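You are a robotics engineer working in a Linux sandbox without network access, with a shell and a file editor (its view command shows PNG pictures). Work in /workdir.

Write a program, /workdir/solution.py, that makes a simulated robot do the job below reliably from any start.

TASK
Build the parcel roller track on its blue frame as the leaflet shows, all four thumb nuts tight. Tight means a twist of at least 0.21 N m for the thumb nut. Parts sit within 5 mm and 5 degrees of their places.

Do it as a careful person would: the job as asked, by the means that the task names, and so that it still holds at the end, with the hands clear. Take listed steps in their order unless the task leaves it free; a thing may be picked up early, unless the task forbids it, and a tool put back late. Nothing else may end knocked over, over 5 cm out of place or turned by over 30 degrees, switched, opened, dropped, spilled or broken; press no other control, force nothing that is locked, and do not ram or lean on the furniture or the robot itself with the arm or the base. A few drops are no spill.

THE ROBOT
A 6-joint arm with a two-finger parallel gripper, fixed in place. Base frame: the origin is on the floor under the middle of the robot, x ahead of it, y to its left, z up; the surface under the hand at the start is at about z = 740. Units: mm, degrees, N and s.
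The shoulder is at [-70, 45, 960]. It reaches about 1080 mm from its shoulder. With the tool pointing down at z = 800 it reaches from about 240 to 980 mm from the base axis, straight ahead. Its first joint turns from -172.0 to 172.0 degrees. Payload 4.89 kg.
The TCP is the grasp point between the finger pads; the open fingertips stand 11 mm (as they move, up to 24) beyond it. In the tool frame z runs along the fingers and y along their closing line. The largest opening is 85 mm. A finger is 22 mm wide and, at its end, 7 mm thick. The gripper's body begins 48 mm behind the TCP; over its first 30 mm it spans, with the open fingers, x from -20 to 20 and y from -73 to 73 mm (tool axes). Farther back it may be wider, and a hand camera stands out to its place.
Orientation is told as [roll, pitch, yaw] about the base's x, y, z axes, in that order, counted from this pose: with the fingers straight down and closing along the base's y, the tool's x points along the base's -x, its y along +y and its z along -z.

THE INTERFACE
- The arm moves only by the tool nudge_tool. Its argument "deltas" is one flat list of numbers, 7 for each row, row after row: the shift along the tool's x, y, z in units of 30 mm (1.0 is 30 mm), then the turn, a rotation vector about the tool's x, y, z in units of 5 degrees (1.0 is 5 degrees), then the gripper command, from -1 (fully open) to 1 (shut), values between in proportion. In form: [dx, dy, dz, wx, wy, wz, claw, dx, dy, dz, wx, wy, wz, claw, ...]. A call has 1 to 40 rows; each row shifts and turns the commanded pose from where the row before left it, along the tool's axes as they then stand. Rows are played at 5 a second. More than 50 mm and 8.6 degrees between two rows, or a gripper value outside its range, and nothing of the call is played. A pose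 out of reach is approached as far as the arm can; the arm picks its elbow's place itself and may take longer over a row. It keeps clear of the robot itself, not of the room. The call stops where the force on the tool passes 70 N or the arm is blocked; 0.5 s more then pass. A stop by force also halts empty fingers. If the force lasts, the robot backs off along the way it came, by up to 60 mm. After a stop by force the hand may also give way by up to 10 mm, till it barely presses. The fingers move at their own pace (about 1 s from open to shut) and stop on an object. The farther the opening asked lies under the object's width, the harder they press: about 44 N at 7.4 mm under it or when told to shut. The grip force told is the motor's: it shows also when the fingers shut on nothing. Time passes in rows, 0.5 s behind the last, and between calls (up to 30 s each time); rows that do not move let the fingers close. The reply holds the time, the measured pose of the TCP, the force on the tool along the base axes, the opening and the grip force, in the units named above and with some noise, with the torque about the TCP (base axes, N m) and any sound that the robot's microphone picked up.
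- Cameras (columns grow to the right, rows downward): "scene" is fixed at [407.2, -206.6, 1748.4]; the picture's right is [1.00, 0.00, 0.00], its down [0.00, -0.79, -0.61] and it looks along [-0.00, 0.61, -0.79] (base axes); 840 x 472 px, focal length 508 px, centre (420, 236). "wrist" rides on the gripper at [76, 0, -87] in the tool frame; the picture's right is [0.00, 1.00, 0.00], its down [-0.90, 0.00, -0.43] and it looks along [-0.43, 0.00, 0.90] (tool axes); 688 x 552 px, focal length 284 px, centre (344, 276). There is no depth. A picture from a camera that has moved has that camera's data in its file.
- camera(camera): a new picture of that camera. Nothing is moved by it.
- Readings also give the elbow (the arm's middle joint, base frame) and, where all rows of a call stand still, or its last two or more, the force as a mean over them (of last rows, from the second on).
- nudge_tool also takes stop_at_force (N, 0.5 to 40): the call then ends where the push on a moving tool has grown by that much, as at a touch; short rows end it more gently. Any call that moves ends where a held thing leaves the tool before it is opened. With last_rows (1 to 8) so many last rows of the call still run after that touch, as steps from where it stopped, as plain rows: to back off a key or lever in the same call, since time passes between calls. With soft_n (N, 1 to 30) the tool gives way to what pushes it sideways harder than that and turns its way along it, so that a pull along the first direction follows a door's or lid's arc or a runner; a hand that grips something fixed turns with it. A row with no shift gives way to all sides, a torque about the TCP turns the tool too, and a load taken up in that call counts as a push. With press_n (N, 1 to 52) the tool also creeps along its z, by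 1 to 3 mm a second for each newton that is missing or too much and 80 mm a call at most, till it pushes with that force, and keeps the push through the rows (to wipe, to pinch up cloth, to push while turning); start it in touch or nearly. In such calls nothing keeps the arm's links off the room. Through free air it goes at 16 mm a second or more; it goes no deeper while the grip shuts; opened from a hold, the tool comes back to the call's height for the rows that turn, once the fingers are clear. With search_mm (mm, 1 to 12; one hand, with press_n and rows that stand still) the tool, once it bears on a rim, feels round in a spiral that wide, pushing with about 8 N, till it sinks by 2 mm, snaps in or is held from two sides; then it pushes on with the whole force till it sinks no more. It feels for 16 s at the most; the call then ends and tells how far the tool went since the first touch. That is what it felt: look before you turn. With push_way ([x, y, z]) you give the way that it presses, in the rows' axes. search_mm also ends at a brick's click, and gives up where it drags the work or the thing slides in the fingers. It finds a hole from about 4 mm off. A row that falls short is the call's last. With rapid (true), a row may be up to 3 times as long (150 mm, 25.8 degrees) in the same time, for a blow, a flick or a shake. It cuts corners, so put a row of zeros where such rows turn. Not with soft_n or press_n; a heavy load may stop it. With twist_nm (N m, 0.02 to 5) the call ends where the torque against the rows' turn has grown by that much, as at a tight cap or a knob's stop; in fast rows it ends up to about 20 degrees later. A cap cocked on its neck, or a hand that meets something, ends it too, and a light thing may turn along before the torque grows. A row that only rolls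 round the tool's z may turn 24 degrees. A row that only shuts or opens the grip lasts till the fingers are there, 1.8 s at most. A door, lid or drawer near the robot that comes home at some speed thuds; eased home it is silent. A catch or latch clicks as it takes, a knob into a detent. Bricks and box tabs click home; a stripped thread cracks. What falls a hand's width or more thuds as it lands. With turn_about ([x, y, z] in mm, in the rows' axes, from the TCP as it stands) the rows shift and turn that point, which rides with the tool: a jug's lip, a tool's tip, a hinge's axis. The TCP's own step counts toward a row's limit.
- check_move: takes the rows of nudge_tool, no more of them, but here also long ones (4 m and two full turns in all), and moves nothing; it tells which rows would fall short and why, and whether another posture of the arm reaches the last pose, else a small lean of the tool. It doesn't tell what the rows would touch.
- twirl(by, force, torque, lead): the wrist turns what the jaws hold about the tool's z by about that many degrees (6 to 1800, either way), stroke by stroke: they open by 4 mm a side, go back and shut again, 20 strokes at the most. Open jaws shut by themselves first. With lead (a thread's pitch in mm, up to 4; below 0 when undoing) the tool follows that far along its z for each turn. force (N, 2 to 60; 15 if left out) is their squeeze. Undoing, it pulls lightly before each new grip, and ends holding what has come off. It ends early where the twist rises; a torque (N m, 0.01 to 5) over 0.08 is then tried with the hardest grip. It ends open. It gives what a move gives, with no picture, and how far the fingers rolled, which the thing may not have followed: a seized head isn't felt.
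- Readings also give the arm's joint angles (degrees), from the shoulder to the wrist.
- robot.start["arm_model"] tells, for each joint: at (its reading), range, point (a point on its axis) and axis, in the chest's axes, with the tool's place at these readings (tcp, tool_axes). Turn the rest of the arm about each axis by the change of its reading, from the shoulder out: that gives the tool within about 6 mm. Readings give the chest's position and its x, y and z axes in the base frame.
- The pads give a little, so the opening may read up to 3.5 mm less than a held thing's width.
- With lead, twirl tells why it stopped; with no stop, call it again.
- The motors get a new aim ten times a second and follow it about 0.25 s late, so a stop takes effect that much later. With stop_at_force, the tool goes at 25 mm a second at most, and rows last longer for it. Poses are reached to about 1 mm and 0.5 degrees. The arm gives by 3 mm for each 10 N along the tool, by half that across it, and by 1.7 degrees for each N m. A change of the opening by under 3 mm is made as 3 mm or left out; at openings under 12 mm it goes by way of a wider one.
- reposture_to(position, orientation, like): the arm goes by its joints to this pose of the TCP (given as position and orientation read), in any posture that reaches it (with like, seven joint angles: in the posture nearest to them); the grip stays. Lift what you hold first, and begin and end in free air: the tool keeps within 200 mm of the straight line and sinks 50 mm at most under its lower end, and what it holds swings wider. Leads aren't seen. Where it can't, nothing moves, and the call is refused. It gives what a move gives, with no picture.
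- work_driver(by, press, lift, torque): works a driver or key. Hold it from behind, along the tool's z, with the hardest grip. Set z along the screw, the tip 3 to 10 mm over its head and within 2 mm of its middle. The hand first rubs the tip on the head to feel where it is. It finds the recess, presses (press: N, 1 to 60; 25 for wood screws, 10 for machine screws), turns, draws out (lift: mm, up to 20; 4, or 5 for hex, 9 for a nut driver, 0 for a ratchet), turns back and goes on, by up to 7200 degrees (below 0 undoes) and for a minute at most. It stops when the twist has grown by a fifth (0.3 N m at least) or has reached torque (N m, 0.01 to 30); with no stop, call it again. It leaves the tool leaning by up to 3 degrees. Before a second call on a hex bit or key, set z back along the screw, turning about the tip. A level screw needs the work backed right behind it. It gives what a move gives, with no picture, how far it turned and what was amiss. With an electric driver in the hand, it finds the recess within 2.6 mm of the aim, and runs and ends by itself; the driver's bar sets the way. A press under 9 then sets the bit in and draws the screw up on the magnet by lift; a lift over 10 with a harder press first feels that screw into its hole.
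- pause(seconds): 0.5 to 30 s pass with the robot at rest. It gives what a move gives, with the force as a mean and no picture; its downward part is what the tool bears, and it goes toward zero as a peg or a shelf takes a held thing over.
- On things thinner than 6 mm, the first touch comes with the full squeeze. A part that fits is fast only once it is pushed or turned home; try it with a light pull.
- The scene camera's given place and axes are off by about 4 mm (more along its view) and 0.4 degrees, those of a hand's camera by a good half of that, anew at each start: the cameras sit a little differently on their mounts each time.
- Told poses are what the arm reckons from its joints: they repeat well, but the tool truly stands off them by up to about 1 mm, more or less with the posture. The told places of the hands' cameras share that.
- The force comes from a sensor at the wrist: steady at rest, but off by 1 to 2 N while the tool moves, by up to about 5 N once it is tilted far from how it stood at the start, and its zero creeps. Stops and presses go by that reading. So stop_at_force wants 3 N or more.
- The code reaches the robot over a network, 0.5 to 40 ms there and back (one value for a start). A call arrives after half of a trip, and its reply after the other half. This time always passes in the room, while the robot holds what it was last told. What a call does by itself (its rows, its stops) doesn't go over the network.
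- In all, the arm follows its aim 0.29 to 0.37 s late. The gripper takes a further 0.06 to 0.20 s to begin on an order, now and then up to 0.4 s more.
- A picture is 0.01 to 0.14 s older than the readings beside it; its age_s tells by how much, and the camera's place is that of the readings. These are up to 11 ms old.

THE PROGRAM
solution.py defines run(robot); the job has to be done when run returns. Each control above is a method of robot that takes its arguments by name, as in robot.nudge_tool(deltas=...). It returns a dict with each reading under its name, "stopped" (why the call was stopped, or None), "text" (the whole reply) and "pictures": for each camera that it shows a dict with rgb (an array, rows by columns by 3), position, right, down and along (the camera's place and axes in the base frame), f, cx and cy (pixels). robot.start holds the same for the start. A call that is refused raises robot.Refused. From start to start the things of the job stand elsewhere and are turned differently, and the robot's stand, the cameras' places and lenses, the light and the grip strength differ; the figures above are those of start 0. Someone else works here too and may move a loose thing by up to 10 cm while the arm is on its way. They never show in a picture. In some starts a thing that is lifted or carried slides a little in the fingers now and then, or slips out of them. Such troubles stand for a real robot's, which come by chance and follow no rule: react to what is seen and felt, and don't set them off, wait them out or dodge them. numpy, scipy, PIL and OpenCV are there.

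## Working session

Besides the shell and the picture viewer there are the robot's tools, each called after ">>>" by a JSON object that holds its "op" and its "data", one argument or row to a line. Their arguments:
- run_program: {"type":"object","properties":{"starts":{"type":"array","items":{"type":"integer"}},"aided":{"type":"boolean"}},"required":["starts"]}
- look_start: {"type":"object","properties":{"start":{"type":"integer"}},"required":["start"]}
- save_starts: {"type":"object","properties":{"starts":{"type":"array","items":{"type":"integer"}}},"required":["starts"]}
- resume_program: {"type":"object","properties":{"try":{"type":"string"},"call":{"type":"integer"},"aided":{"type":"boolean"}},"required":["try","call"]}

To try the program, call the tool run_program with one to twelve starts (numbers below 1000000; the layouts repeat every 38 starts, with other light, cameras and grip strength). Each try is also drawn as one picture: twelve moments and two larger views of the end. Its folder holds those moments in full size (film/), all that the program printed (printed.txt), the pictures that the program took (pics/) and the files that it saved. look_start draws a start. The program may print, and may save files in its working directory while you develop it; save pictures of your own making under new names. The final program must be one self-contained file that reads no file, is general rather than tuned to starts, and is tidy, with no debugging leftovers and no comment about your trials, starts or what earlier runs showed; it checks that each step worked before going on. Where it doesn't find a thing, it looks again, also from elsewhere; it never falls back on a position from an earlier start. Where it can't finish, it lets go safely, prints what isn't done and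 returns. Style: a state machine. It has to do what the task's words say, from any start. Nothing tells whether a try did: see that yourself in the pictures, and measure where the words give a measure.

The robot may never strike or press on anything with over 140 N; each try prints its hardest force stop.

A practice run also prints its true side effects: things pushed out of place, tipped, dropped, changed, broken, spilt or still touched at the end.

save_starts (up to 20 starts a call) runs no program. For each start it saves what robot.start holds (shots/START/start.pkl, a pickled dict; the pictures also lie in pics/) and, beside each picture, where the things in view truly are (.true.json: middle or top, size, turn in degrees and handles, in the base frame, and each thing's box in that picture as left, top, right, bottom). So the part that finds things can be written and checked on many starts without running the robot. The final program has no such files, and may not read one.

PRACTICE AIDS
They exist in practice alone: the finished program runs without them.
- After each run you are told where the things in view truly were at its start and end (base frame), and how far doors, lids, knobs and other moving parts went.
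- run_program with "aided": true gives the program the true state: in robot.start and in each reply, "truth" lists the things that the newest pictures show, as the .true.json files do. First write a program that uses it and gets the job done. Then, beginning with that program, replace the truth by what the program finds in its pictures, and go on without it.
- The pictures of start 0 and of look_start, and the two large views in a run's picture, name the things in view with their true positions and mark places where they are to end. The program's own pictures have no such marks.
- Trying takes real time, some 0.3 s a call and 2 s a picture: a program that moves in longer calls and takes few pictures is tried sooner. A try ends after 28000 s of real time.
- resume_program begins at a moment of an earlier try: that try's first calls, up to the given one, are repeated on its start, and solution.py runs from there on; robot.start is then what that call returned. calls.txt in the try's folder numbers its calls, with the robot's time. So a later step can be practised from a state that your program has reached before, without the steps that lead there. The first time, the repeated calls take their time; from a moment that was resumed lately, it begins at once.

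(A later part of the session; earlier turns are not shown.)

>>> {"op": "run_program", "data": {
  "starts": [258,259,260,261,262,263,264,265,266,267]
}}

```text
start 258: the program ran to its end; ended at 1207 s after 351 calls; force stops 0; side effects: none; picture: runs/048_start258/film.png
truly, at the start (base frame, mm): steel roller middle [286.0, 852.0, 763.0], turned 46.0 degrees; steel roller middle [119.0, 681.0, 763.0], turned 46.0 degrees; steel roller middle [186.0, 749.0, 763.0], turned 46.0 degrees; brake roller middle [253.0, 817.0, 763.0], turned 46.0 degrees; steel roller middle [152.0, 715.0, 763.0], turned 46.0 degrees; steel roller middle [219.0, 783.0, 763.0], turned 46.0 degrees; brake roller middle [85.0, 647.0, 763.0], turned 46.0 degrees; guide bar middle [656.0, 342.0, 750.0], turned 46.0 degrees; guide bar middle [794.0, 376.0, 750.0], turned -133.0 degrees; end stop middle [734.0, 159.0, 790.0], turned -25.0 degrees; thumb nut middle [660.0, 459.0, 749.0], turned 44.0 degrees; thumb nut middle [350.0, 350.0, 749.0], turned -163.0 degrees; thumb nut middle [462.0, 465.0, 749.0], turned 146.0 degrees; thumb nut middle [560.0, 167.0, 749.0], turned -136.0 degrees
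truly, at the end (base frame, mm): steel roller middle [501.0, 405.0, 775.0], turned -45.0 degrees; steel roller middle [337.0, 568.0, 775.0], turned -45.0 degrees; steel roller middle [403.0, 503.0, 775.0], turned -45.0 degrees; brake roller middle [533.0, 374.0, 775.0], turned -45.0 degrees; steel roller middle [370.0, 535.0, 775.0], turned -45.0 degrees; steel roller middle [468.0, 438.0, 775.0], turned -45.0 degrees; brake roller middle [435.0, 470.0, 775.0], turned -45.0 degrees; guide bar middle [498.0, 533.0, 795.0], turned 135.0 degrees; guide bar middle [373.0, 409.0, 795.0], turned -45.0 degrees; end stop middle [557.0, 346.0, 794.0], turned -45.0 degrees; thumb nut middle [578.0, 451.0, 814.0], turned 43.0 degrees; thumb nut middle [454.0, 327.0, 814.0], turned 148.0 degrees; thumb nut middle [291.0, 489.0, 814.0], turned -179.0 degrees; thumb nut middle [416.0, 614.0, 814.0], turned -178.0 degrees; leaflet middle [623.0, 710.0, 873.0], turned -40.0 degrees; roller cradle middle [186.0, 749.0, 754.0], turned 46.0 degrees
The track is built and its four thumb nuts are tight.
END sim 1207s real 1039s cpu 57 calls 351 pics 104

start 259: the program ran to its end; ended at 1174 s after 366 calls; force stops 0; side effects: none; picture: runs/048_start259/film.png
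truly, at the start (base frame, mm): steel roller middle [699.0, 516.0, 763.0], turned 0.0 degrees; steel roller middle [460.0, 515.0, 763.0], turned 0.0 degrees; steel roller middle [556.0, 516.0, 763.0], turned 0.0 degrees; brake roller middle [797.0, 565.0, 754.0], turned -25.0 degrees; steel roller middle [508.0, 516.0, 763.0], turned 0.0 degrees; steel roller middle [603.0, 516.0, 763.0], turned 0.0 degrees; brake roller middle [412.0, 515.0, 763.0], turned 0.0 degrees; guide bar middle [601.0, -49.0, 750.0], turned -11.0 degrees; guide bar middle [631.0, -138.0, 750.0], turned -2.0 degrees; end stop middle [662.0, -218.0, 790.0], turned -91.0 degrees; thumb nut middle [465.0, 175.0, 749.0], turned 100.0 degrees; thumb nut middle [438.0, 85.0, 749.0], turned -15.0 degrees; thumb nut middle [637.0, 157.0, 749.0], turned -140.0 degrees; thumb nut middle [554.0, 140.0, 749.0], turned 43.0 degrees; roller cradle middle [556.0, 516.0, 754.0], turned 0.0 degrees
truly, at the end (base frame, mm): steel roller middle [591.0, 83.0, 775.0], turned -90.0 degrees; steel roller middle [590.0, 313.0, 775.0], turned -90.0 degrees; steel roller middle [590.0, 221.0, 775.0], turned -90.0 degrees; brake roller middle [590.0, 37.0, 775.0], turned -90.0 degrees; steel roller middle [590.0, 267.0, 775.0], turned -90.0 degrees; steel roller middle [591.0, 129.0, 775.0], turned -90.0 degrees; brake roller middle [590.0, 175.0, 775.0], turned -90.0 degrees; guide bar middle [678.0, 175.0, 795.0], turned 90.0 degrees; guide bar middle [502.0, 175.0, 795.0], turned 90.0 degrees; end stop middle [589.0, 1.0, 794.0], turned 90.0 degrees; thumb nut middle [678.0, 60.0, 814.0], turned 137.0 degrees; thumb nut middle [678.0, 290.0, 814.0], turned -90.0 degrees; thumb nut middle [502.0, 60.0, 814.0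], turned -135.0 degrees; thumb nut middle [502.0, 290.0, 814.0], turned -134.0 degrees; leaflet middle [914.0, 198.0, 873.0], turned -91.0 degrees; roller cradle middle [556.0, 516.0, 754.0], turned 0.0 degrees
The track is built and its four thumb nuts are tight.
END sim 1174s real 1040s cpu 63 calls 366 pics 107

start 260: the program ran to its end; ended at 667 s after 318 calls; force stops 0; side effects: none; picture: runs/048_start260/film.png
truly, at the start (base frame, mm): steel roller middle [232.0, 803.0, 763.0], turned 40.0 degrees; steel roller middle [49.0, 648.0, 763.0], turned 40.0 degrees; steel roller middle [122.0, 710.0, 763.0], turned 40.0 degrees; brake roller middle [195.0, 772.0, 763.0], turned 40.0 degrees; steel roller middle [333.0, 500.0, 754.0], turned -138.0 degrees; steel roller middle [204.0, 414.0, 754.0], turned 53.0 degrees; brake roller middle [13.0, 618.0, 763.0], turned 40.0 degrees; guide bar middle [526.0, 283.0, 750.0], turned 48.0 degrees; guide bar middle [566.0, 242.0, 750.0], turned 41.0 degrees; end stop middle [743.0, 281.0, 790.0], turned -8.0 degrees; thumb nut middle [622.0, 103.0, 749.0], turned -167.0 degrees; thumb nut middle [705.0, 120.0, 749.0], turned 4.0 degrees; thumb nut middle [650.0, 45.0, 749.0], turned 34.0 degrees; thumb nut middle [355.0, 280.0, 749.0], turned -143.0 degrees; roller cradle middle [122.0, 710.0, 754.0], turned 40.0 degrees
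truly, at the end (base frame, mm): steel roller middle [240.0, 655.0, 754.0], turned -45.0 degrees; steel roller middle [267.0, 568.0, 775.0], turned -45.0 degrees; steel roller middle [299.0, 536.0, 775.0], turned -45.0 degrees; brake roller middle [364.0, 470.0, 775.0], turned -45.0 degrees; steel roller middle [433.0, 596.0, 754.0], turned -137.0 degrees; steel roller middle [204.0, 414.0, 754.0], turned 53.0 degrees; brake roller middle [462.0, 373.0, 775.0], turned -45.0 degrees; guide bar middle [526.0, 283.0, 750.0], turned 48.0 degrees; guide bar middle [566.0, 242.0, 750.0], turned 41.0 degrees; end stop middle [743.0, 281.0, 790.0], turned -8.0 degrees; thumb nut middle [622.0, 103.0, 749.0], turned -167.0 degrees; thumb nut middle [705.0, 120.0, 749.0], turned 4.0 degrees; thumb nut middle [650.0, 45.0, 749.0], turned 34.0 degrees; thumb nut middle [355.0, 280.0, 749.0], turned -143.0 degrees; leaflet middle [652.0, 624.0, 873.0], turned -59.0 degrees; roller cradle middle [123.0, 710.0, 754.0], turned 40.0 degrees
carry: stopped in row 4: the held thing left the tool; the commanded pose is now t
carry: stopped in row 10: the held thing left the tool; the commanded pose is now 
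take: the fingers met something beside the steel roller
take: the fingers met something beside the steel roller
take: the fingers met something beside the steel roller
take: the fingers met something beside the steel roller
take: the fingers met something beside the steel roller
Not fitted: steel roller, steel roller, steel roller, guide bar, guide bar, thumb nut, thumb nut, thumb nut, t
END sim 668s real 746s cpu 234 calls 318 pics 124

start 261: the program ran to its end; ended at 1439 s after 511 calls; force stops 0; side effects: none; picture: runs/048_start261/film.png
truly, at the start (base frame, mm): steel roller middle [640.0, 216.0, 754.0], turned -170.0 degrees; steel roller middle [470.0, 532.0, 763.0], turned 9.0 degrees; steel roller middle [565.0, 546.0, 763.0], turned 9.0 degrees; brake roller middle [867.0, 604.0, 754.0], turned 51.0 degrees; steel roller middle [518.0, 539.0, 763.0], turned 9.0 degrees; steel roller middle [612.0, 553.0, 763.0], turned 9.0 degrees; brake roller middle [423.0, 525.0, 763.0], turned 9.0 degrees; guide bar middle [666.0, -9.0, 750.0], turned -3.0 degrees; guide bar middle [622.0, -74.0, 750.0], turned 6.0 degrees; end stop middle [745.0, -149.0, 790.0], turned -90.0 degrees; thumb nut middle [579.0, -169.0, 749.0], turned -11.0 degrees; thumb nut middle [543.0, -245.0, 749.0], turned 41.0 degrees; thumb nut middle [530.0, 101.0, 749.0], turned -57.0 degrees; thumb nut middle [423.0, -130.0, 749.0], turned 67.0 degrees; leaflet middle [900.0, 251.0, 873.0], turned -80.0 degrees; slotted block middle [745.0, -149.0, 755.0], turned -90.0 degrees
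truly, at the end (base frame, mm): steel roller middle [589.0, 317.0, 775.0], turned -90.0 degrees; steel roller middle [590.0, 363.0, 775.0], turned -90.0 degrees; steel roller middle [589.0, 179.0, 775.0], turned -90.0 degrees; brake roller middle [590.0, 87.0, 775.0], turned 90.0 degrees; steel roller middle [591.0, 271.0, 775.0], turned -90.0 degrees; steel roller middle [591.0, 133.0, 775.0], turned -90.0 degrees; brake roller middle [590.0, 226.0, 775.0], turned -90.0 degrees; guide bar middle [677.0, 225.0, 795.0], turned 90.0 degrees; guide bar middle [501.0, 225.0, 795.0], turned 90.0 degrees; end stop middle [590.0, 51.0, 794.0], turned 90.0 degrees; thumb nut middle [502.0, 110.0, 814.0], turned 94.0 degrees; thumb nut middle [678.0, 110.0, 814.0], turned 93.0 degrees; thumb nut middle [502.0, 340.0, 814.0], turned -45.0 degrees; thumb nut middle [678.0, 340.0, 814.0], turned 88.0 degrees; leaflet middle [900.0, 251.0, 873.0], turned -80.0 degrees; roller cradle middle [565.0, 546.0, 754.0], turned 9.0 degrees
lift: stopped in row 8: the held thing left the tool; the commanded pose is now th
carry: stopped in row 21: the held thing left the tool; the commanded pose is now 
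The track is built and its four thumb nuts are tight.
END sim 1439s real 1177s cpu 84 calls 511 pics 160

start 262: the program ran to its end; ended at 1169 s after 351 calls; force stops 0; side effects: none; picture: runs/048_start262/film.png
truly, at the start (base frame, mm): steel roller middle [866.0, 485.0, 757.0], turned 155.0 degrees; steel roller middle [442.0, 216.0, 754.0], turned -171.0 degrees; steel roller middle [686.0, 477.0, 763.0], turned -4.0 degrees; brake roller middle [782.0, 470.0, 763.0], turned -4.0 degrees; steel roller middle [639.0, 480.0, 763.0], turned -4.0 degrees; steel roller middle [734.0, 473.0, 763.0], turned -4.0 degrees; brake roller middle [543.0, 488.0, 763.0], turned -4.0 degrees; guide bar middle [560.0, -102.0, 750.0], turned -5.0 degrees; guide bar middle [554.0, -161.0, 750.0], turned 2.0 degrees; end stop middle [574.0, -240.0, 790.0], turned -110.0 degrees; thumb nut middle [409.0, -6.0, 749.0], turned -109.0 degrees; thumb nut middle [786.0, -356.0, 749.0], turned 123.0 degrees; thumb nut middle [573.0, -22.0, 749.0], turned 78.0 degrees; thumb nut middle [668.0, -329.0, 749.0], turned 141.0 degrees; leaflet middle [892.0, 131.0, 873.0], turned -88.0 degrees
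truly, at the end (base frame, mm): steel roller middle [590.0, 33.0, 775.0], turned 90.0 degrees; steel roller middle [590.0, 79.0, 775.0], turned -90.0 degrees; steel roller middle [590.0, 217.0, 775.0], turned -90.0 degrees; brake roller middle [590.0, 125.0, 775.0], turned -90.0 degrees; steel roller middle [590.0, 263.0, 775.0], turned -90.0 degrees; steel roller middle [591.0, 171.0, 775.0], turned -90.0 degrees; brake roller middle [590.0, -13.0, 775.0], turned -90.0 degrees; guide bar middle [679.0, 124.0, 795.0], turned 90.0 degrees; guide bar middle [502.0, 125.0, 795.0], turned 90.0 degrees; end stop middle [590.0, -49.0, 794.0], turned 90.0 degrees; thumb nut middle [678.0, 10.0, 814.0], turned -90.0 degrees; thumb nut middle [502.0, 240.0, 814.0], turned -89.0 degrees; thumb nut middle [502.0, 10.0, 814.0], turned 90.0 degrees; thumb nut middle [678.0, 240.0, 814.0], turned -44.0 degrees; leaflet middle [892.0, 131.0, 873.0], turned -88.0 degrees; roller cradle middle [686.0, 477.0, 754.0], turned -4.0 degrees
The track is built and its four thumb nuts are tight.
END sim 1168s real 999s cpu 58 calls 351 pics 104

start 263: the program ran to its end; ended at 1144 s after 351 calls; force stops 0; side effects: none; picture: runs/048_start263/film.png
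truly, at the start (base frame, mm): steel roller middle [938.0, -257.0, 754.0], turned 176.0 degrees; steel roller middle [666.0, 2.0, 763.0], turned -47.0 degrees; steel roller middle [732.0, -68.0, 763.0], turned -47.0 degrees; brake roller middle [798.0, -138.0, 763.0], turned -47.0 degrees; steel roller middle [699.0, -33.0, 763.0], turned -47.0 degrees; steel roller middle [765.0, -103.0, 763.0], turned -47.0 degrees; brake roller middle [409.0, -218.0, 754.0], turned -61.0 degrees; guide bar middle [213.0, -714.0, 750.0], turned 144.0 degrees; guide bar middle [273.0, -550.0, 750.0], turned -46.0 degrees; end stop middle [282.0, -659.0, 790.0], turned -131.0 degrees; thumb nut middle [177.0, -550.0, 749.0], turned -5.0 degrees; thumb nut middle [281.0, -436.0, 749.0], turned -51.0 degrees; thumb nut middle [442.0, -314.0, 749.0], turned -83.0 degrees; thumb nut middle [178.0, -381.0, 749.0], turned 98.0 degrees; roller cradle middle [732.0, -68.0, 754.0], turned -47.0 degrees; leaflet middle [681.0, -583.0, 873.0], turned -120.0 degrees
truly, at the end (base frame, mm): steel roller middle [440.0, -394.0, 775.0], turned -135.0 degrees; steel roller middle [603.0, -231.0, 775.0], turned -135.0 degrees; steel roller middle [538.0, -297.0, 775.0], turned -135.0 degrees; brake roller middle [505.0, -329.0, 775.0], turned -135.0 degrees; steel roller middle [571.0, -264.0, 775.0], turned -135.0 degrees; steel roller middle [473.0, -361.0, 775.0], turned -135.0 degrees; brake roller middle [408.0, -426.0, 775.0], turned -135.0 degrees; guide bar middle [443.0, -267.0, 795.0], turned -135.0 degrees; guide bar middle [567.0, -391.0, 795.0], turned 45.0 degrees; end stop middle [381.0, -452.0, 794.0], turned -135.0 degrees; thumb nut middle [486.0, -472.0, 814.0], turned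 -1.0 degrees; thumb nut middle [649.0, -310.0, 814.0], turned -88.0 degrees; thumb nut middle [362.0, -348.0, 814.0], turned -90.0 degrees; thumb nut middle [525.0, -185.0, 814.0], turned -177.0 degrees; leaflet middle [681.0, -583.0, 873.0], turned -120.0 degrees; roller cradle middle [732.0, -68.0, 754.0], turned -47.0 degrees
The track is built and its four thumb nuts are tight.
END sim 1144s real 966s cpu 56 calls 351 pics 104

start 264: the program ran to its end; ended at 1181 s after 345 calls; force stops 0; side effects: none; picture: runs/048_start264/film.png
truly, at the start (base frame, mm): steel roller middle [396.0, 880.0, 754.0], turned 85.0 degrees; steel roller middle [110.0, 659.0, 763.0], turned 47.0 degrees; steel roller middle [175.0, 729.0, 763.0], turned 47.0 degrees; brake roller middle [241.0, 799.0, 763.0], turned 47.0 degrees; steel roller middle [143.0, 694.0, 763.0], turned 47.0 degrees; steel roller middle [298.0, 354.0, 754.0], turned -138.0 degrees; brake roller middle [397.0, 478.0, 754.0], turned 68.0 degrees; guide bar middle [600.0, 327.0, 750.0], turned 40.0 degrees; guide bar middle [657.0, 312.0, 750.0], turned 46.0 degrees; end stop middle [743.0, 268.0, 790.0], turned -52.0 degrees; thumb nut middle [890.0, 371.0, 749.0], turned -74.0 degrees; thumb nut middle [766.0, 102.0, 749.0], turned 57.0 degrees; thumb nut middle [525.0, 165.0, 749.0], turned -33.0 degrees; thumb nut middle [606.0, 120.0, 749.0], turned -83.0 degrees; slotted block middle [743.0, 268.0, 755.0], turned -52.0 degrees
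truly, at the end (base frame, mm): steel roller middle [501.0, 405.0, 775.0], turned 135.0 degrees; steel roller middle [338.0, 568.0, 775.0], turned -45.0 degrees; steel roller middle [402.0, 502.0, 775.0], turned -45.0 degrees; brake roller middle [532.0, 373.0, 775.0], turned -45.0 degrees; steel roller middle [370.0, 536.0, 775.0], turned -45.0 degrees; steel roller middle [468.0, 437.0, 775.0], turned -45.0 degrees; brake roller middle [434.0, 470.0, 775.0], turned -45.0 degrees; guide bar middle [372.0, 407.0, 795.0], turned 135.0 degrees; guide bar middle [498.0, 533.0, 795.0], turned 135.0 degrees; end stop middle [558.0, 346.0, 794.0], turned -45.0 degrees; thumb nut middle [454.0, 327.0, 814.0], turned -110.0 degrees; thumb nut middle [416.0, 614.0, 814.0], turned -135.0 degrees; thumb nut middle [578.0, 451.0, 814.0], turned -3.0 degrees; thumb nut middle [291.0, 489.0, 814.0], turned 90.0 degrees; leaflet middle [663.0, 699.0, 873.0], turned -39.0 degrees; slotted block middle [743.0, 268.0, 755.0], turned -52.0 degrees
The track is built and its four thumb nuts are tight.
END sim 1181s real 1008s cpu 66 calls 345 pics 102

start 265: the program ran to its end; ended at 1172 s after 345 calls; force stops 0; side effects: none; picture: runs/048_start265/film.png
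truly, at the start (base frame, mm): steel roller middle [885.0, 573.0, 754.0], turned -108.0 degrees; steel roller middle [508.0, 589.0, 763.0], turned 1.0 degrees; steel roller middle [815.0, 336.0, 754.0], turned -2.0 degrees; brake roller middle [699.0, 593.0, 763.0], turned 1.0 degrees; steel roller middle [556.0, 590.0, 763.0], turned 1.0 degrees; steel roller middle [651.0, 592.0, 763.0], turned 1.0 degrees; brake roller middle [460.0, 588.0, 763.0], turned 1.0 degrees; guide bar middle [644.0, -21.0, 750.0], turned 179.0 degrees; guide bar middle [615.0, -68.0, 750.0], turned 1.0 degrees; end stop middle [688.0, -136.0, 790.0], turned -94.0 degrees; thumb nut middle [539.0, -253.0, 749.0], turned -47.0 degrees; thumb nut middle [633.0, 168.0, 749.0], turned 31.0 degrees; thumb nut middle [598.0, -238.0, 749.0], turned 97.0 degrees; thumb nut middle [477.0, -120.0, 749.0], turned -172.0 degrees; slotted block middle [688.0, -136.0, 755.0], turned -94.0 degrees
truly, at the end (base frame, mm): steel roller middle [640.0, 133.0, 775.0], turned -90.0 degrees; steel roller middle [640.0, 363.0, 775.0], turned -90.0 degrees; steel roller middle [639.0, 179.0, 775.0], turned -90.0 degrees; brake roller middle [639.0, 88.0, 775.0], turned -90.0 degrees; steel roller middle [640.0, 318.0, 775.0], turned -90.0 degrees; steel roller middle [640.0, 271.0, 775.0], turned -90.0 degrees; brake roller middle [640.0, 226.0, 775.0], turned -90.0 degrees; guide bar middle [729.0, 226.0, 795.0], turned -90.0 degrees; guide bar middle [553.0, 225.0, 795.0], turned 90.0 degrees; end stop middle [640.0, 51.0, 794.0], turned 90.0 degrees; thumb nut middle [728.0, 340.0, 814.0], turned -45.0 degrees; thumb nut middle [552.0, 110.0, 814.0], turned 50.0 degrees; thumb nut middle [728.0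, 110.0, 814.0], turned -127.0 degrees; thumb nut middle [552.0, 340.0, 814.0], turned -1.0 degrees; leaflet middle [958.0, 243.0, 873.0], turned -94.0 degrees; slotted block middle [688.0, -136.0, 755.0], turned -94.0 degrees
The track is built and its four thumb nuts are tight.
END sim 1172s real 1005s cpu 55 calls 345 pics 102

start 266: the program ran to its end; ended at 1226 s after 377 calls; force stops 0; side effects: none; picture: runs/048_start266/film.png
truly, at the start (base frame, mm): steel roller middle [241.0, 912.0, 754.0], turned -146.0 degrees; steel roller middle [34.0, 635.0, 763.0], turned 56.0 degrees; steel roller middle [260.0, 378.0, 754.0], turned -136.0 degrees; brake roller middle [141.0, 793.0, 763.0], turned 56.0 degrees; steel roller middle [61.0, 674.0, 763.0], turned 56.0 degrees; steel roller middle [114.0, 754.0, 763.0], turned 56.0 degrees; brake roller middle [7.0, 595.0, 763.0], turned 56.0 degrees; guide bar middle [495.0, 315.0, 750.0], turned 48.0 degrees; guide bar middle [516.0, 257.0, 750.0], turned 48.0 degrees; end stop middle [699.0, 293.0, 790.0], turned -62.0 degrees; thumb nut middle [381.0, 365.0, 749.0], turned 93.0 degrees; thumb nut middle [784.0, 240.0, 749.0], turned -128.0 degrees; thumb nut middle [425.0, 414.0, 749.0], turned 143.0 degrees; thumb nut middle [546.0, 117.0, 749.0], turned -139.0 degrees; roller cradle middle [87.0, 714.0, 754.0], turned 56.0 degrees
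truly, at the end (base frame, mm): steel roller middle [429.0, 406.0, 775.0], turned 135.0 degrees; steel roller middle [267.0, 568.0, 775.0], turned -45.0 degrees; steel roller middle [299.0, 536.0, 775.0], turned -45.0 degrees; brake roller middle [462.0, 373.0, 775.0], turned -45.0 degrees; steel roller middle [332.0, 503.0, 775.0], turned -45.0 degrees; steel roller middle [397.0, 438.0, 775.0], turned -45.0 degrees; brake roller middle [364.0, 471.0, 775.0], turned -45.0 degrees; guide bar middle [302.0, 408.0, 795.0], turned 135.0 degrees; guide bar middle [427.0, 532.0, 795.0], turned 135.0 degrees; end stop middle [488.0, 347.0, 794.0], turned -45.0 degrees; thumb nut middle [508.0, 451.0, 814.0], turned 88.0 degrees; thumb nut middle [383.0, 327.0, 814.0], turned -140.0 degrees; thumb nut middle [221.0, 489.0, 814.0], turned -179.0 degrees; thumb nut middle [345.0, 614.0, 814.0], turned 170.0 degrees; leaflet middle [611.0, 677.0, 873.0], turned -40.0 degrees; slotted block middle [699.0, 293.0, 755.0], turned -62.0 degrees
The track is built and its four thumb nuts are tight.
END sim 1226s real 1049s cpu 71 calls 377 pics 108

start 267: the program ran to its end; ended at 1192 s after 359 calls; force stops 0; side effects: none; picture: runs/048_start267/film.png
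truly, at the start (base frame, mm): steel roller middle [674.0, 550.0, 763.0], turned 0.0 degrees; steel roller middle [434.0, 550.0, 763.0], turned 0.0 degrees; steel roller middle [530.0, 550.0, 763.0], turned 0.0 degrees; brake roller middle [626.0, 550.0, 763.0], turned 0.0 degrees; steel roller middle [482.0, 550.0, 763.0], turned 0.0 degrees; steel roller middle [801.0, 578.0, 754.0], turned -19.0 degrees; brake roller middle [344.0, 480.0, 754.0], turned -180.0 degrees; guide bar middle [525.0, 29.0, 750.0], turned -1.0 degrees; guide bar middle [545.0, -249.0, 750.0], turned -176.0 degrees; end stop middle [508.0, -155.0, 790.0], turned -80.0 degrees; thumb nut middle [474.0, -22.0, 749.0], turned 102.0 degrees; thumb nut middle [374.0, 154.0, 749.0], turned -16.0 degrees; thumb nut middle [670.0, -43.0, 749.0], turned 158.0 degrees; thumb nut middle [397.0, -178.0, 749.0], turned -105.0 degrees; slotted block middle [508.0, -155.0, 755.0], turned -80.0 degrees; leaflet middle [839.0, 151.0, 873.0], turned -96.0 degrees
truly, at the end (base frame, mm): steel roller middle [540.0, 179.0, 775.0], turned -90.0 degrees; steel roller middle [540.0, 363.0, 775.0], turned -90.0 degrees; steel roller middle [541.0, 271.0, 775.0], turned -90.0 degrees; brake roller middle [540.0, 225.0, 775.0], turned 90.0 degrees; steel roller middle [541.0, 317.0, 775.0], turned -90.0 degrees; steel roller middle [540.0, 133.0, 775.0], turned -90.0 degrees; brake roller middle [540.0, 87.0, 775.0], turned 90.0 degrees; guide bar middle [452.0, 225.0, 795.0], turned 90.0 degrees; guide bar middle [628.0, 226.0, 795.0], turned -90.0 degrees; end stop middle [539.0, 51.0, 794.0], turned 90.0 degrees; thumb nut middle [452.0, 110.0, 814.0], turned 138.0 degrees; thumb nut middle [628.0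, 340.0, 814.0], turned -46.0 degrees; thumb nut middle [452.0, 340.0, 814.0], turned -47.0 degrees; thumb nut middle [628.0, 110.0, 814.0], turned 47.0 degrees; leaflet middle [839.0, 151.0, 873.0], turned -96.0 degrees; roller cradle middle [530.0, 550.0, 754.0], turned 0.0 degrees
The track is built and its four thumb nuts are tight.
END sim 1192s real 1044s cpu 72 calls 359 pics 109
```

```bash
cd /workdir; grep -n "" runs/048_start260/log.txt | sed -n '60,200p' | cut -c1-200
```

```text
60:[159s #87 pic31 cpu43] take steel roller [-348.  -97.   23.]
61:      #89 nudge_tool {'stop_at_force': 8} rows=10 z=779.1 F=[-0.4, 0.1, 1.4] T=[-0.03, -0.06, 0.04] w=37.6 
62:      feel touch=False left=0.2 before [ 0.29  0.62 -0.09 -0.12  0.27 -0.04] after [-0.07  0.68 -0.18 -0.15  0.34 -0.05]
63:[165s #91 pic31 cpu43] lift steel roller [-348.  -97.   23.]
64:      #92 nudge_tool {'stop_at_force': 20} rows=8 z=814.3 F=[-0.4, -0.3, -1.3] T=[0.03, -0.08, -0.01] w=27.6 
65:      feel touch=False left=0.3 before [ 0.08  0.53 -0.4   0.18 -0.23 -0.04] after [ 0.29  0.44 -0.3   0.08 -0.23 -0.04]
66:      pic32 in hand True [ 0.29  0.29 -0.1  -0.    0.08 -0.03] agree 0.82/94 w=27.6 F=[-0.2, -0.1, -1.3]
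67:[169s #94 pic32 cpu43] carry steel roller [-349.  -98.   58.]
68:[172s #95 pic32 cpu43] set_in steel roller [-349.  -98.   58.]
69:      pic33 in hand True [-0.91  0.31  1.49  0.    2.31 -0.31] agree 0.94/93 w=27.6 F=[0.1, 0.2, -1.1]
70:      pic34 in hand True [ 1.02 -0.3  -1.4   0.   -2.49  0.3 ] agree 0.80/92 w=27.6 F=[0.4, 0.0, -1.0]
71:      #100 nudge_tool {'stop_at_force': 6} rows=7 z=791.3 F=[-0.6, -1.3, 3.0] T=[0.21, -0.24, 0.06] w=27.6 
72:      feel touch=False left=1.9 before [-1.05  0.1  -0.12 -0.1  -0.13  0.32] after [-0.76  0.1  -1.92 -0.1  -0.53  0.22]
73:[179s #101 pic34 cpu43] check steel roller [-138.    2.   56.]
74:      in_seat steel roller [ 0.8   0.49  0.05  0.   -0.05 -0.18] agree 0.85 0.92/154
75:[181s #103 pic35 cpu43] choose steel roller [-138.    2.   56.]
76:[181s #103 pic35 cpu44] approach steel roller [-340.   -1.   23.]
77:      follow steel roller True [-0.35  0.26 -0.    0.   -0.    0.08] agree 0.87/154
78:      follow steel roller True [ 0.13  0.14 -0.   -0.   -0.    0.03] agree 0.89/154
79:[188s #107 pic37 cpu45] take steel roller [-340.   -2.   23.]
80:      #109 nudge_tool {'stop_at_force': 8} rows=10 z=778.9 F=[0.0, 0.1, 1.0] T=[0.0, -0.03, 0.0] w=37.6 
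81:      feel touch=False left=0.1 before [ 0.28 -0.64  0.12  0.02 -0.01  0.07] after [-0.14 -0.69 -0.09  0.02 -0.01  0.09]
82:[194s #111 pic37 cpu45] lift steel roller [-340.   -2.   23.]
83:      #112 nudge_tool {'stop_at_force': 20} rows=8 z=814.1 F=[-0.1, 0.3, -0.9] T=[-0.07, -0.02, 0.0] w=27.6 
84:      feel touch=False left=0.3 before [-0.05 -0.5  -0.09  0.02 -0.01  0.07] after [ 0.5   0.09 -0.29  0.02 -0.01  0.07]
85:      pic38 in hand True [ 0.06  0.26 -0.19  0.   -0.1  -0.07] agree 0.81/94 w=27.6 F=[-0.1, 0.1, -0.9]
86:[197s #114 pic38 cpu45] carry steel roller [-340.   -2.   58.]
87:[201s #115 pic38 cpu45] set_in steel roller [-340.   -2.   58.]
88:      pic39 in hand True [-0.01  0.02 -0.08  0.    0.02 -0.02] agree 0.77/94 w=27.6 F=[-0.4, 0.0, -0.9]
89:      pic40 in hand True [ 0.01 -0.01  0.03 -0.   -0.04  0.01] agree 0.83/94 w=27.6 F=[-0.3, 0.5, -0.6]
90:      #120 nudge_tool {'stop_at_force': 6} rows=7 z=791.1 F=[-1.9, -2.4, 8.2] T=[-0.16, 0.07, 0.02] w=27.6 
91:      feel touch=False left=1.9 before [-0.02  0.13 -0.21  0.09 -0.12  0.1 ] after [-0.58  0.42 -1.91  0.09 -0.12  0.1 ]
92:[207s #121 pic40 cpu45] check steel roller [-92.   1.  57.]
93:      in_seat steel roller [ 0.28  0.49  0.37 -0.   -0.03 -0.05] agree 0.85 0.93/154
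94:[209s #123 pic41 cpu45] choose steel roller [-92.   1.  57.]
95:[209s #123 pic41 cpu46] approach steel roller [-328.  142.   23.]
96:      follow steel roller True [-0.46  0.05  0.01  0.   -0.   -0.  ] agree 0.90/154
97:      follow steel roller True [ 0.29  0.27  0.03  0.   -0.   -0.02] agree 0.91/154
98:[216s #127 pic43 cpu47] take steel roller [-328.  142.   23.]
99:      #129 nudge_tool {'stop_at_force': 8} rows=10 z=778.5 F=[-0.3, -0.4, 1.2] T=[0.03, -0.08, 0.02] w=37.6 
100:      feel touch=False left=0.2 before [-0.01 -0.73 -0.07  0.01 -0.16  0.07] after [ 0.25 -0.43 -0.24  0.02 -0.2   0.08]
101:[222s #131 pic43 cpu47] lift steel roller [-328.  142.   23.]
102:      #132 nudge_tool {'stop_at_force': 20} rows=8 z=814.0 F=[-0.1, 0.0, -0.4] T=[-0.02, -0.02, -0.02] w=27.6 
103:      feel touch=False left=0.7 before [ 0.26 -0.29 -0.37  0.01 -0.16  0.07] after [-0.16 -0.26 -0.67  0.01 -0.16  0.07]
104:      pic44 in hand True [-0.16  0.24 -0.09  0.   -0.13 -0.04] agree 0.76/94 w=27.6 F=[-0.3, 0.3, -0.7]
105:[225s #134 pic44 cpu47] carry steel roller [-328.  142.   57.]
106:      #135 nudge_tool {} rows=15 z=873.1 F=[-0.4, 0.4, 0.7] T=[-0.07, -0.05, 0.01] w=0.0 stopped in row 4: the held thing left the tool; the commanded pose is now the measured one
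107:carry: the arm stopped on its way: stopped in row 4: the held thing left the tool; the commanded pose is now the measured one
108:[227s #135 pic44 cpu47] recover steel roller [-328.  142.   57.]
109:[228s #136 pic44 cpu47] survey steel roller [-328.  142.   57.]
110:      review steel roller [0.94 0.44 0.   0.   0.   0.34] agree 0.12 0.16/528
111:      fallen steel roller [-329.  146.   27.] 172 up [ 0.06 -0.    1.  ] agree 0.84
112:[260s #158 pic55 cpu78] choose steel roller [-328.  142.   57.]
113:[260s #158 pic55 cpu79] approach steel roller [-329.  146.   27.]
114:      follow steel roller True [-0.46 -0.12  0.02  0.   -0.   -0.04] agree 0.85/154
115:      follow steel roller True [ 0.16  0.14  0.07  0.   -0.    0.03] agree 0.91/154
116:[297s #162 pic57 cpu79] take steel roller [-329.  146.   27.]
117:      #164 nudge_tool {'stop_at_force': 8} rows=10 z=783.2 F=[0.0, 0.3, 1.1] T=[-0.07, -0.04, 0.0] w=38.4 
118:      feel touch=False left=0.3 before [ 0.23 -0.41 -0.01  0.19  0.01 -0.12] after [ 0.8  -0.5  -0.38  0.24  0.02 -0.15]
119:[304s #166 pic57 cpu79] lift steel roller [-329.  146.   27.]
120:      #167 nudge_tool {'stop_at_force': 20} rows=8 z=817.8 F=[0.1, 0.1, -0.9] T=[-0.04, -0.04, -0.01] w=27.6 
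121:      feel touch=False left=-0.2 before [ 0.65 -0.54  0.32 -0.31 -0.18 -0.12] after [ 0.68 -0.26  0.12 -0.31 -0.18 -0.12]
122:      pic58 in hand True [-0.08  0.15  0.04 -0.   -0.1   0.16] agree 0.76/94 w=27.6 F=[0.3, -0.1, -1.0]
123:[307s #169 pic58 cpu80] carry steel roller [-329.  146.   62.]
124:      #170 nudge_tool {} rows=16 z=875.0 F=[-0.8, 0.4, 1.3] T=[-0.1, -0.12, -0.02] w=0.0 stopped in row 10: the held thing left the tool; the commanded pose is now the measured one
125:carry: the arm stopped on its way: stopped in row 10: the held thing left the tool; the commanded pose is now the measured one
126:[310s #170 pic58 cpu80] recover steel roller [-329.  146.   62.]
127:[311s #171 pic58 cpu80] survey steel roller [-329.  146.   62.]
128:      review steel roller [-0.85  2.07 -0.    0.    0.    1.76] agree 0.06 0.09/528
129:      fallen steel roller [-218.   43.   14.] 90 up [0. 0. 1.] agree 0.93
130:[343s #193 pic69 cpu110] choose steel roller [-329.  146.   62.]
131:[343s #193 pic69 cpu114] approach steel roller [-218.   43.   14.]
132:      follow steel roller True [ 0.53  0.23  0.    0.   -0.    0.45] agree 0.83/154
133:      follow steel roller True [-0.28  0.02  0.   -0.    0.   -0.2 ] agree 0.85/129
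134:[383s #197 pic71 cpu127] take steel roller [-218.   43.   14.]
135:      #199 nudge_tool {'stop_at_force': 8} rows=10 z=793.3 F=[0.1, -0.4, 2.1] T=[0.06, 0.02, 0.01] w=38.4 stopped in row 7: touch
136:      feel touch=True left=23.7 before [-0.92 -0.02 -0.12 -0.14 -0.05 -0.09] after [ -0.41  -0.3  -23.87  -0.27  -0.07  -0.22]
137:take: the fingers met something beside the steel roller
138:[390s #199 pic71 cpu127] recover steel roller [-218.   43.   14.]
139:[392s #200 pic71 cpu127] survey steel roller [-218.   43.   14.]
140:[423s #222 pic82 cpu129] choose steel roller [-218.   42.   14.]
141:[423s #222 pic82 cpu135] approach steel roller [-218.   42.   14.]
142:      follow steel roller True [ 0.61  0.15 -0.    0.   -0.    0.14] agree 0.84/154
143:      follow steel roller True [-0.08  0.25 -0.01  0.   -0.    0.13] agree 0.83/150
144:[448s #226 pic84 cpu152] take steel roller [-218.   43.   14.]
145:      #228 nudge_tool {'stop_at_force': 8} rows=10 z=795.1 F=[0.6, -0.9, 2.9] T=[0.07, -0.02, 0.03] w=38.0 stopped in row 8: touch
146:      feel touch=True left=22.9 before [-0.82 -0.37  0.13  0.07  0.    0.14] after [ -0.67  -0.28 -23.55  -0.01   0.     0.18]
147:take: the fingers met something beside the steel roller
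148:[457s #228 pic84 cpu152] recover steel roller [-218.   43.   14.]
149:[458s #229 pic84 cpu152] survey steel roller [-218.   43.   14.]
150:[490s #251 pic95 cpu154] choose steel roller [-218.   42.   14.]
151:[490s #251 pic95 cpu160] approach steel roller [-218.   42.   14.]
152:      follow steel roller True [ 0.42  0.62 -0.01 -0.    0.    0.43] agree 0.87/148
153:      follow steel roller True [-0.27 -0.05  0.   -0.    0.   -0.29] agree 0.90/129
154:[514s #255 pic97 cpu176] take steel roller [-218.   42.   14.]
155:      #257 nudge_tool {'stop_at_force': 8} rows=10 z=793.0 F=[-0.2, 0.6, 2.8] T=[-0.14, 0.02, -0.04] w=38.0 stopped in row 8: touch
156:      feel touch=True left=20.8 before [ 0.08 -0.16 -0.51 -0.02 -0.08  0.07] after [  0.3    0.14 -21.39  -0.12  -0.     0.07]
157:take: the fingers met something beside the steel roller
158:[522s #257 pic97 cpu176] recover steel roller [-218.   42.   14.]
159:[524s #258 pic97 cpu176] survey steel roller [-218.   42.   14.]
160:[555s #280 pic108 cpu178] choose steel roller [-218.   43.   14.]
161:[555s #280 pic108 cpu184] approach steel roller [-218.   43.   14.]
162:      follow steel roller True [ 0.4   0.04 -0.    0.   -0.    0.28] agree 0.84/154
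163:      follow steel roller True [-0.2   0.1  -0.    0.    0.   -0.11] agree 0.87/129
164:[582s #284 pic110 cpu204] take steel roller [-218.   43.   14.]
165:      #286 nudge_tool {'stop_at_force': 8} rows=10 z=793.5 F=[0.1, -0.4, 2.4] T=[0.01, 0.01, -0.03] w=38.0 stopped in row 8: touch
166:      feel touch=True left=24.1 before [ 0.05 -0.06 -0.54 -0.12 -0.03  0.13] after [ -0.25  -0.13 -24.29  -0.15  -0.03   0.16]
167:take: the fingers met something beside the steel roller
168:[592s #286 pic110 cpu204] recover steel roller [-218.   43.   14.]
169:[594s #287 pic110 cpu204] survey steel roller [-218.   43.   14.]
170:[625s #309 pic121 cpu206] choose steel roller [-218.   43.   14.]
171:[625s #309 pic121 cpu213] approach steel roller [-218.   43.   14.]
172:      follow steel roller True [ 0.66  0.35 -0.    0.   -0.    0.63] agree 0.78/154
173:      follow steel roller True [-0.03 -0.58 -0.01  0.   -0.   -0.42] agree 0.88/154
174:[654s #313 pic123 cpu234] take steel roller [-218.   43.   14.]
175:      #315 nudge_tool {'stop_at_force': 8} rows=10 z=795.8 F=[1.1, -1.0, 3.1] T=[0.18, 0.01, 0.04] w=37.6 stopped in row 7: touch
176:      feel touch=True left=24.3 before [ 0.06 -0.2   0.27 -0.07  0.06  0.08] after [ -0.13  -0.15 -26.16  -0.29  -0.13   0.13]
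177:take: the fingers met something beside the steel roller
178:[664s #315 pic123 cpu234] finish steel roller [-218.   43.   14.]
179:Not fitted: steel roller, steel roller, steel roller, guide bar, guide bar, thumb nut, thumb nut, thumb nut, thumb nut, end stop
180:END sim 668s real 746s cpu 234 calls 318 pics 124
```

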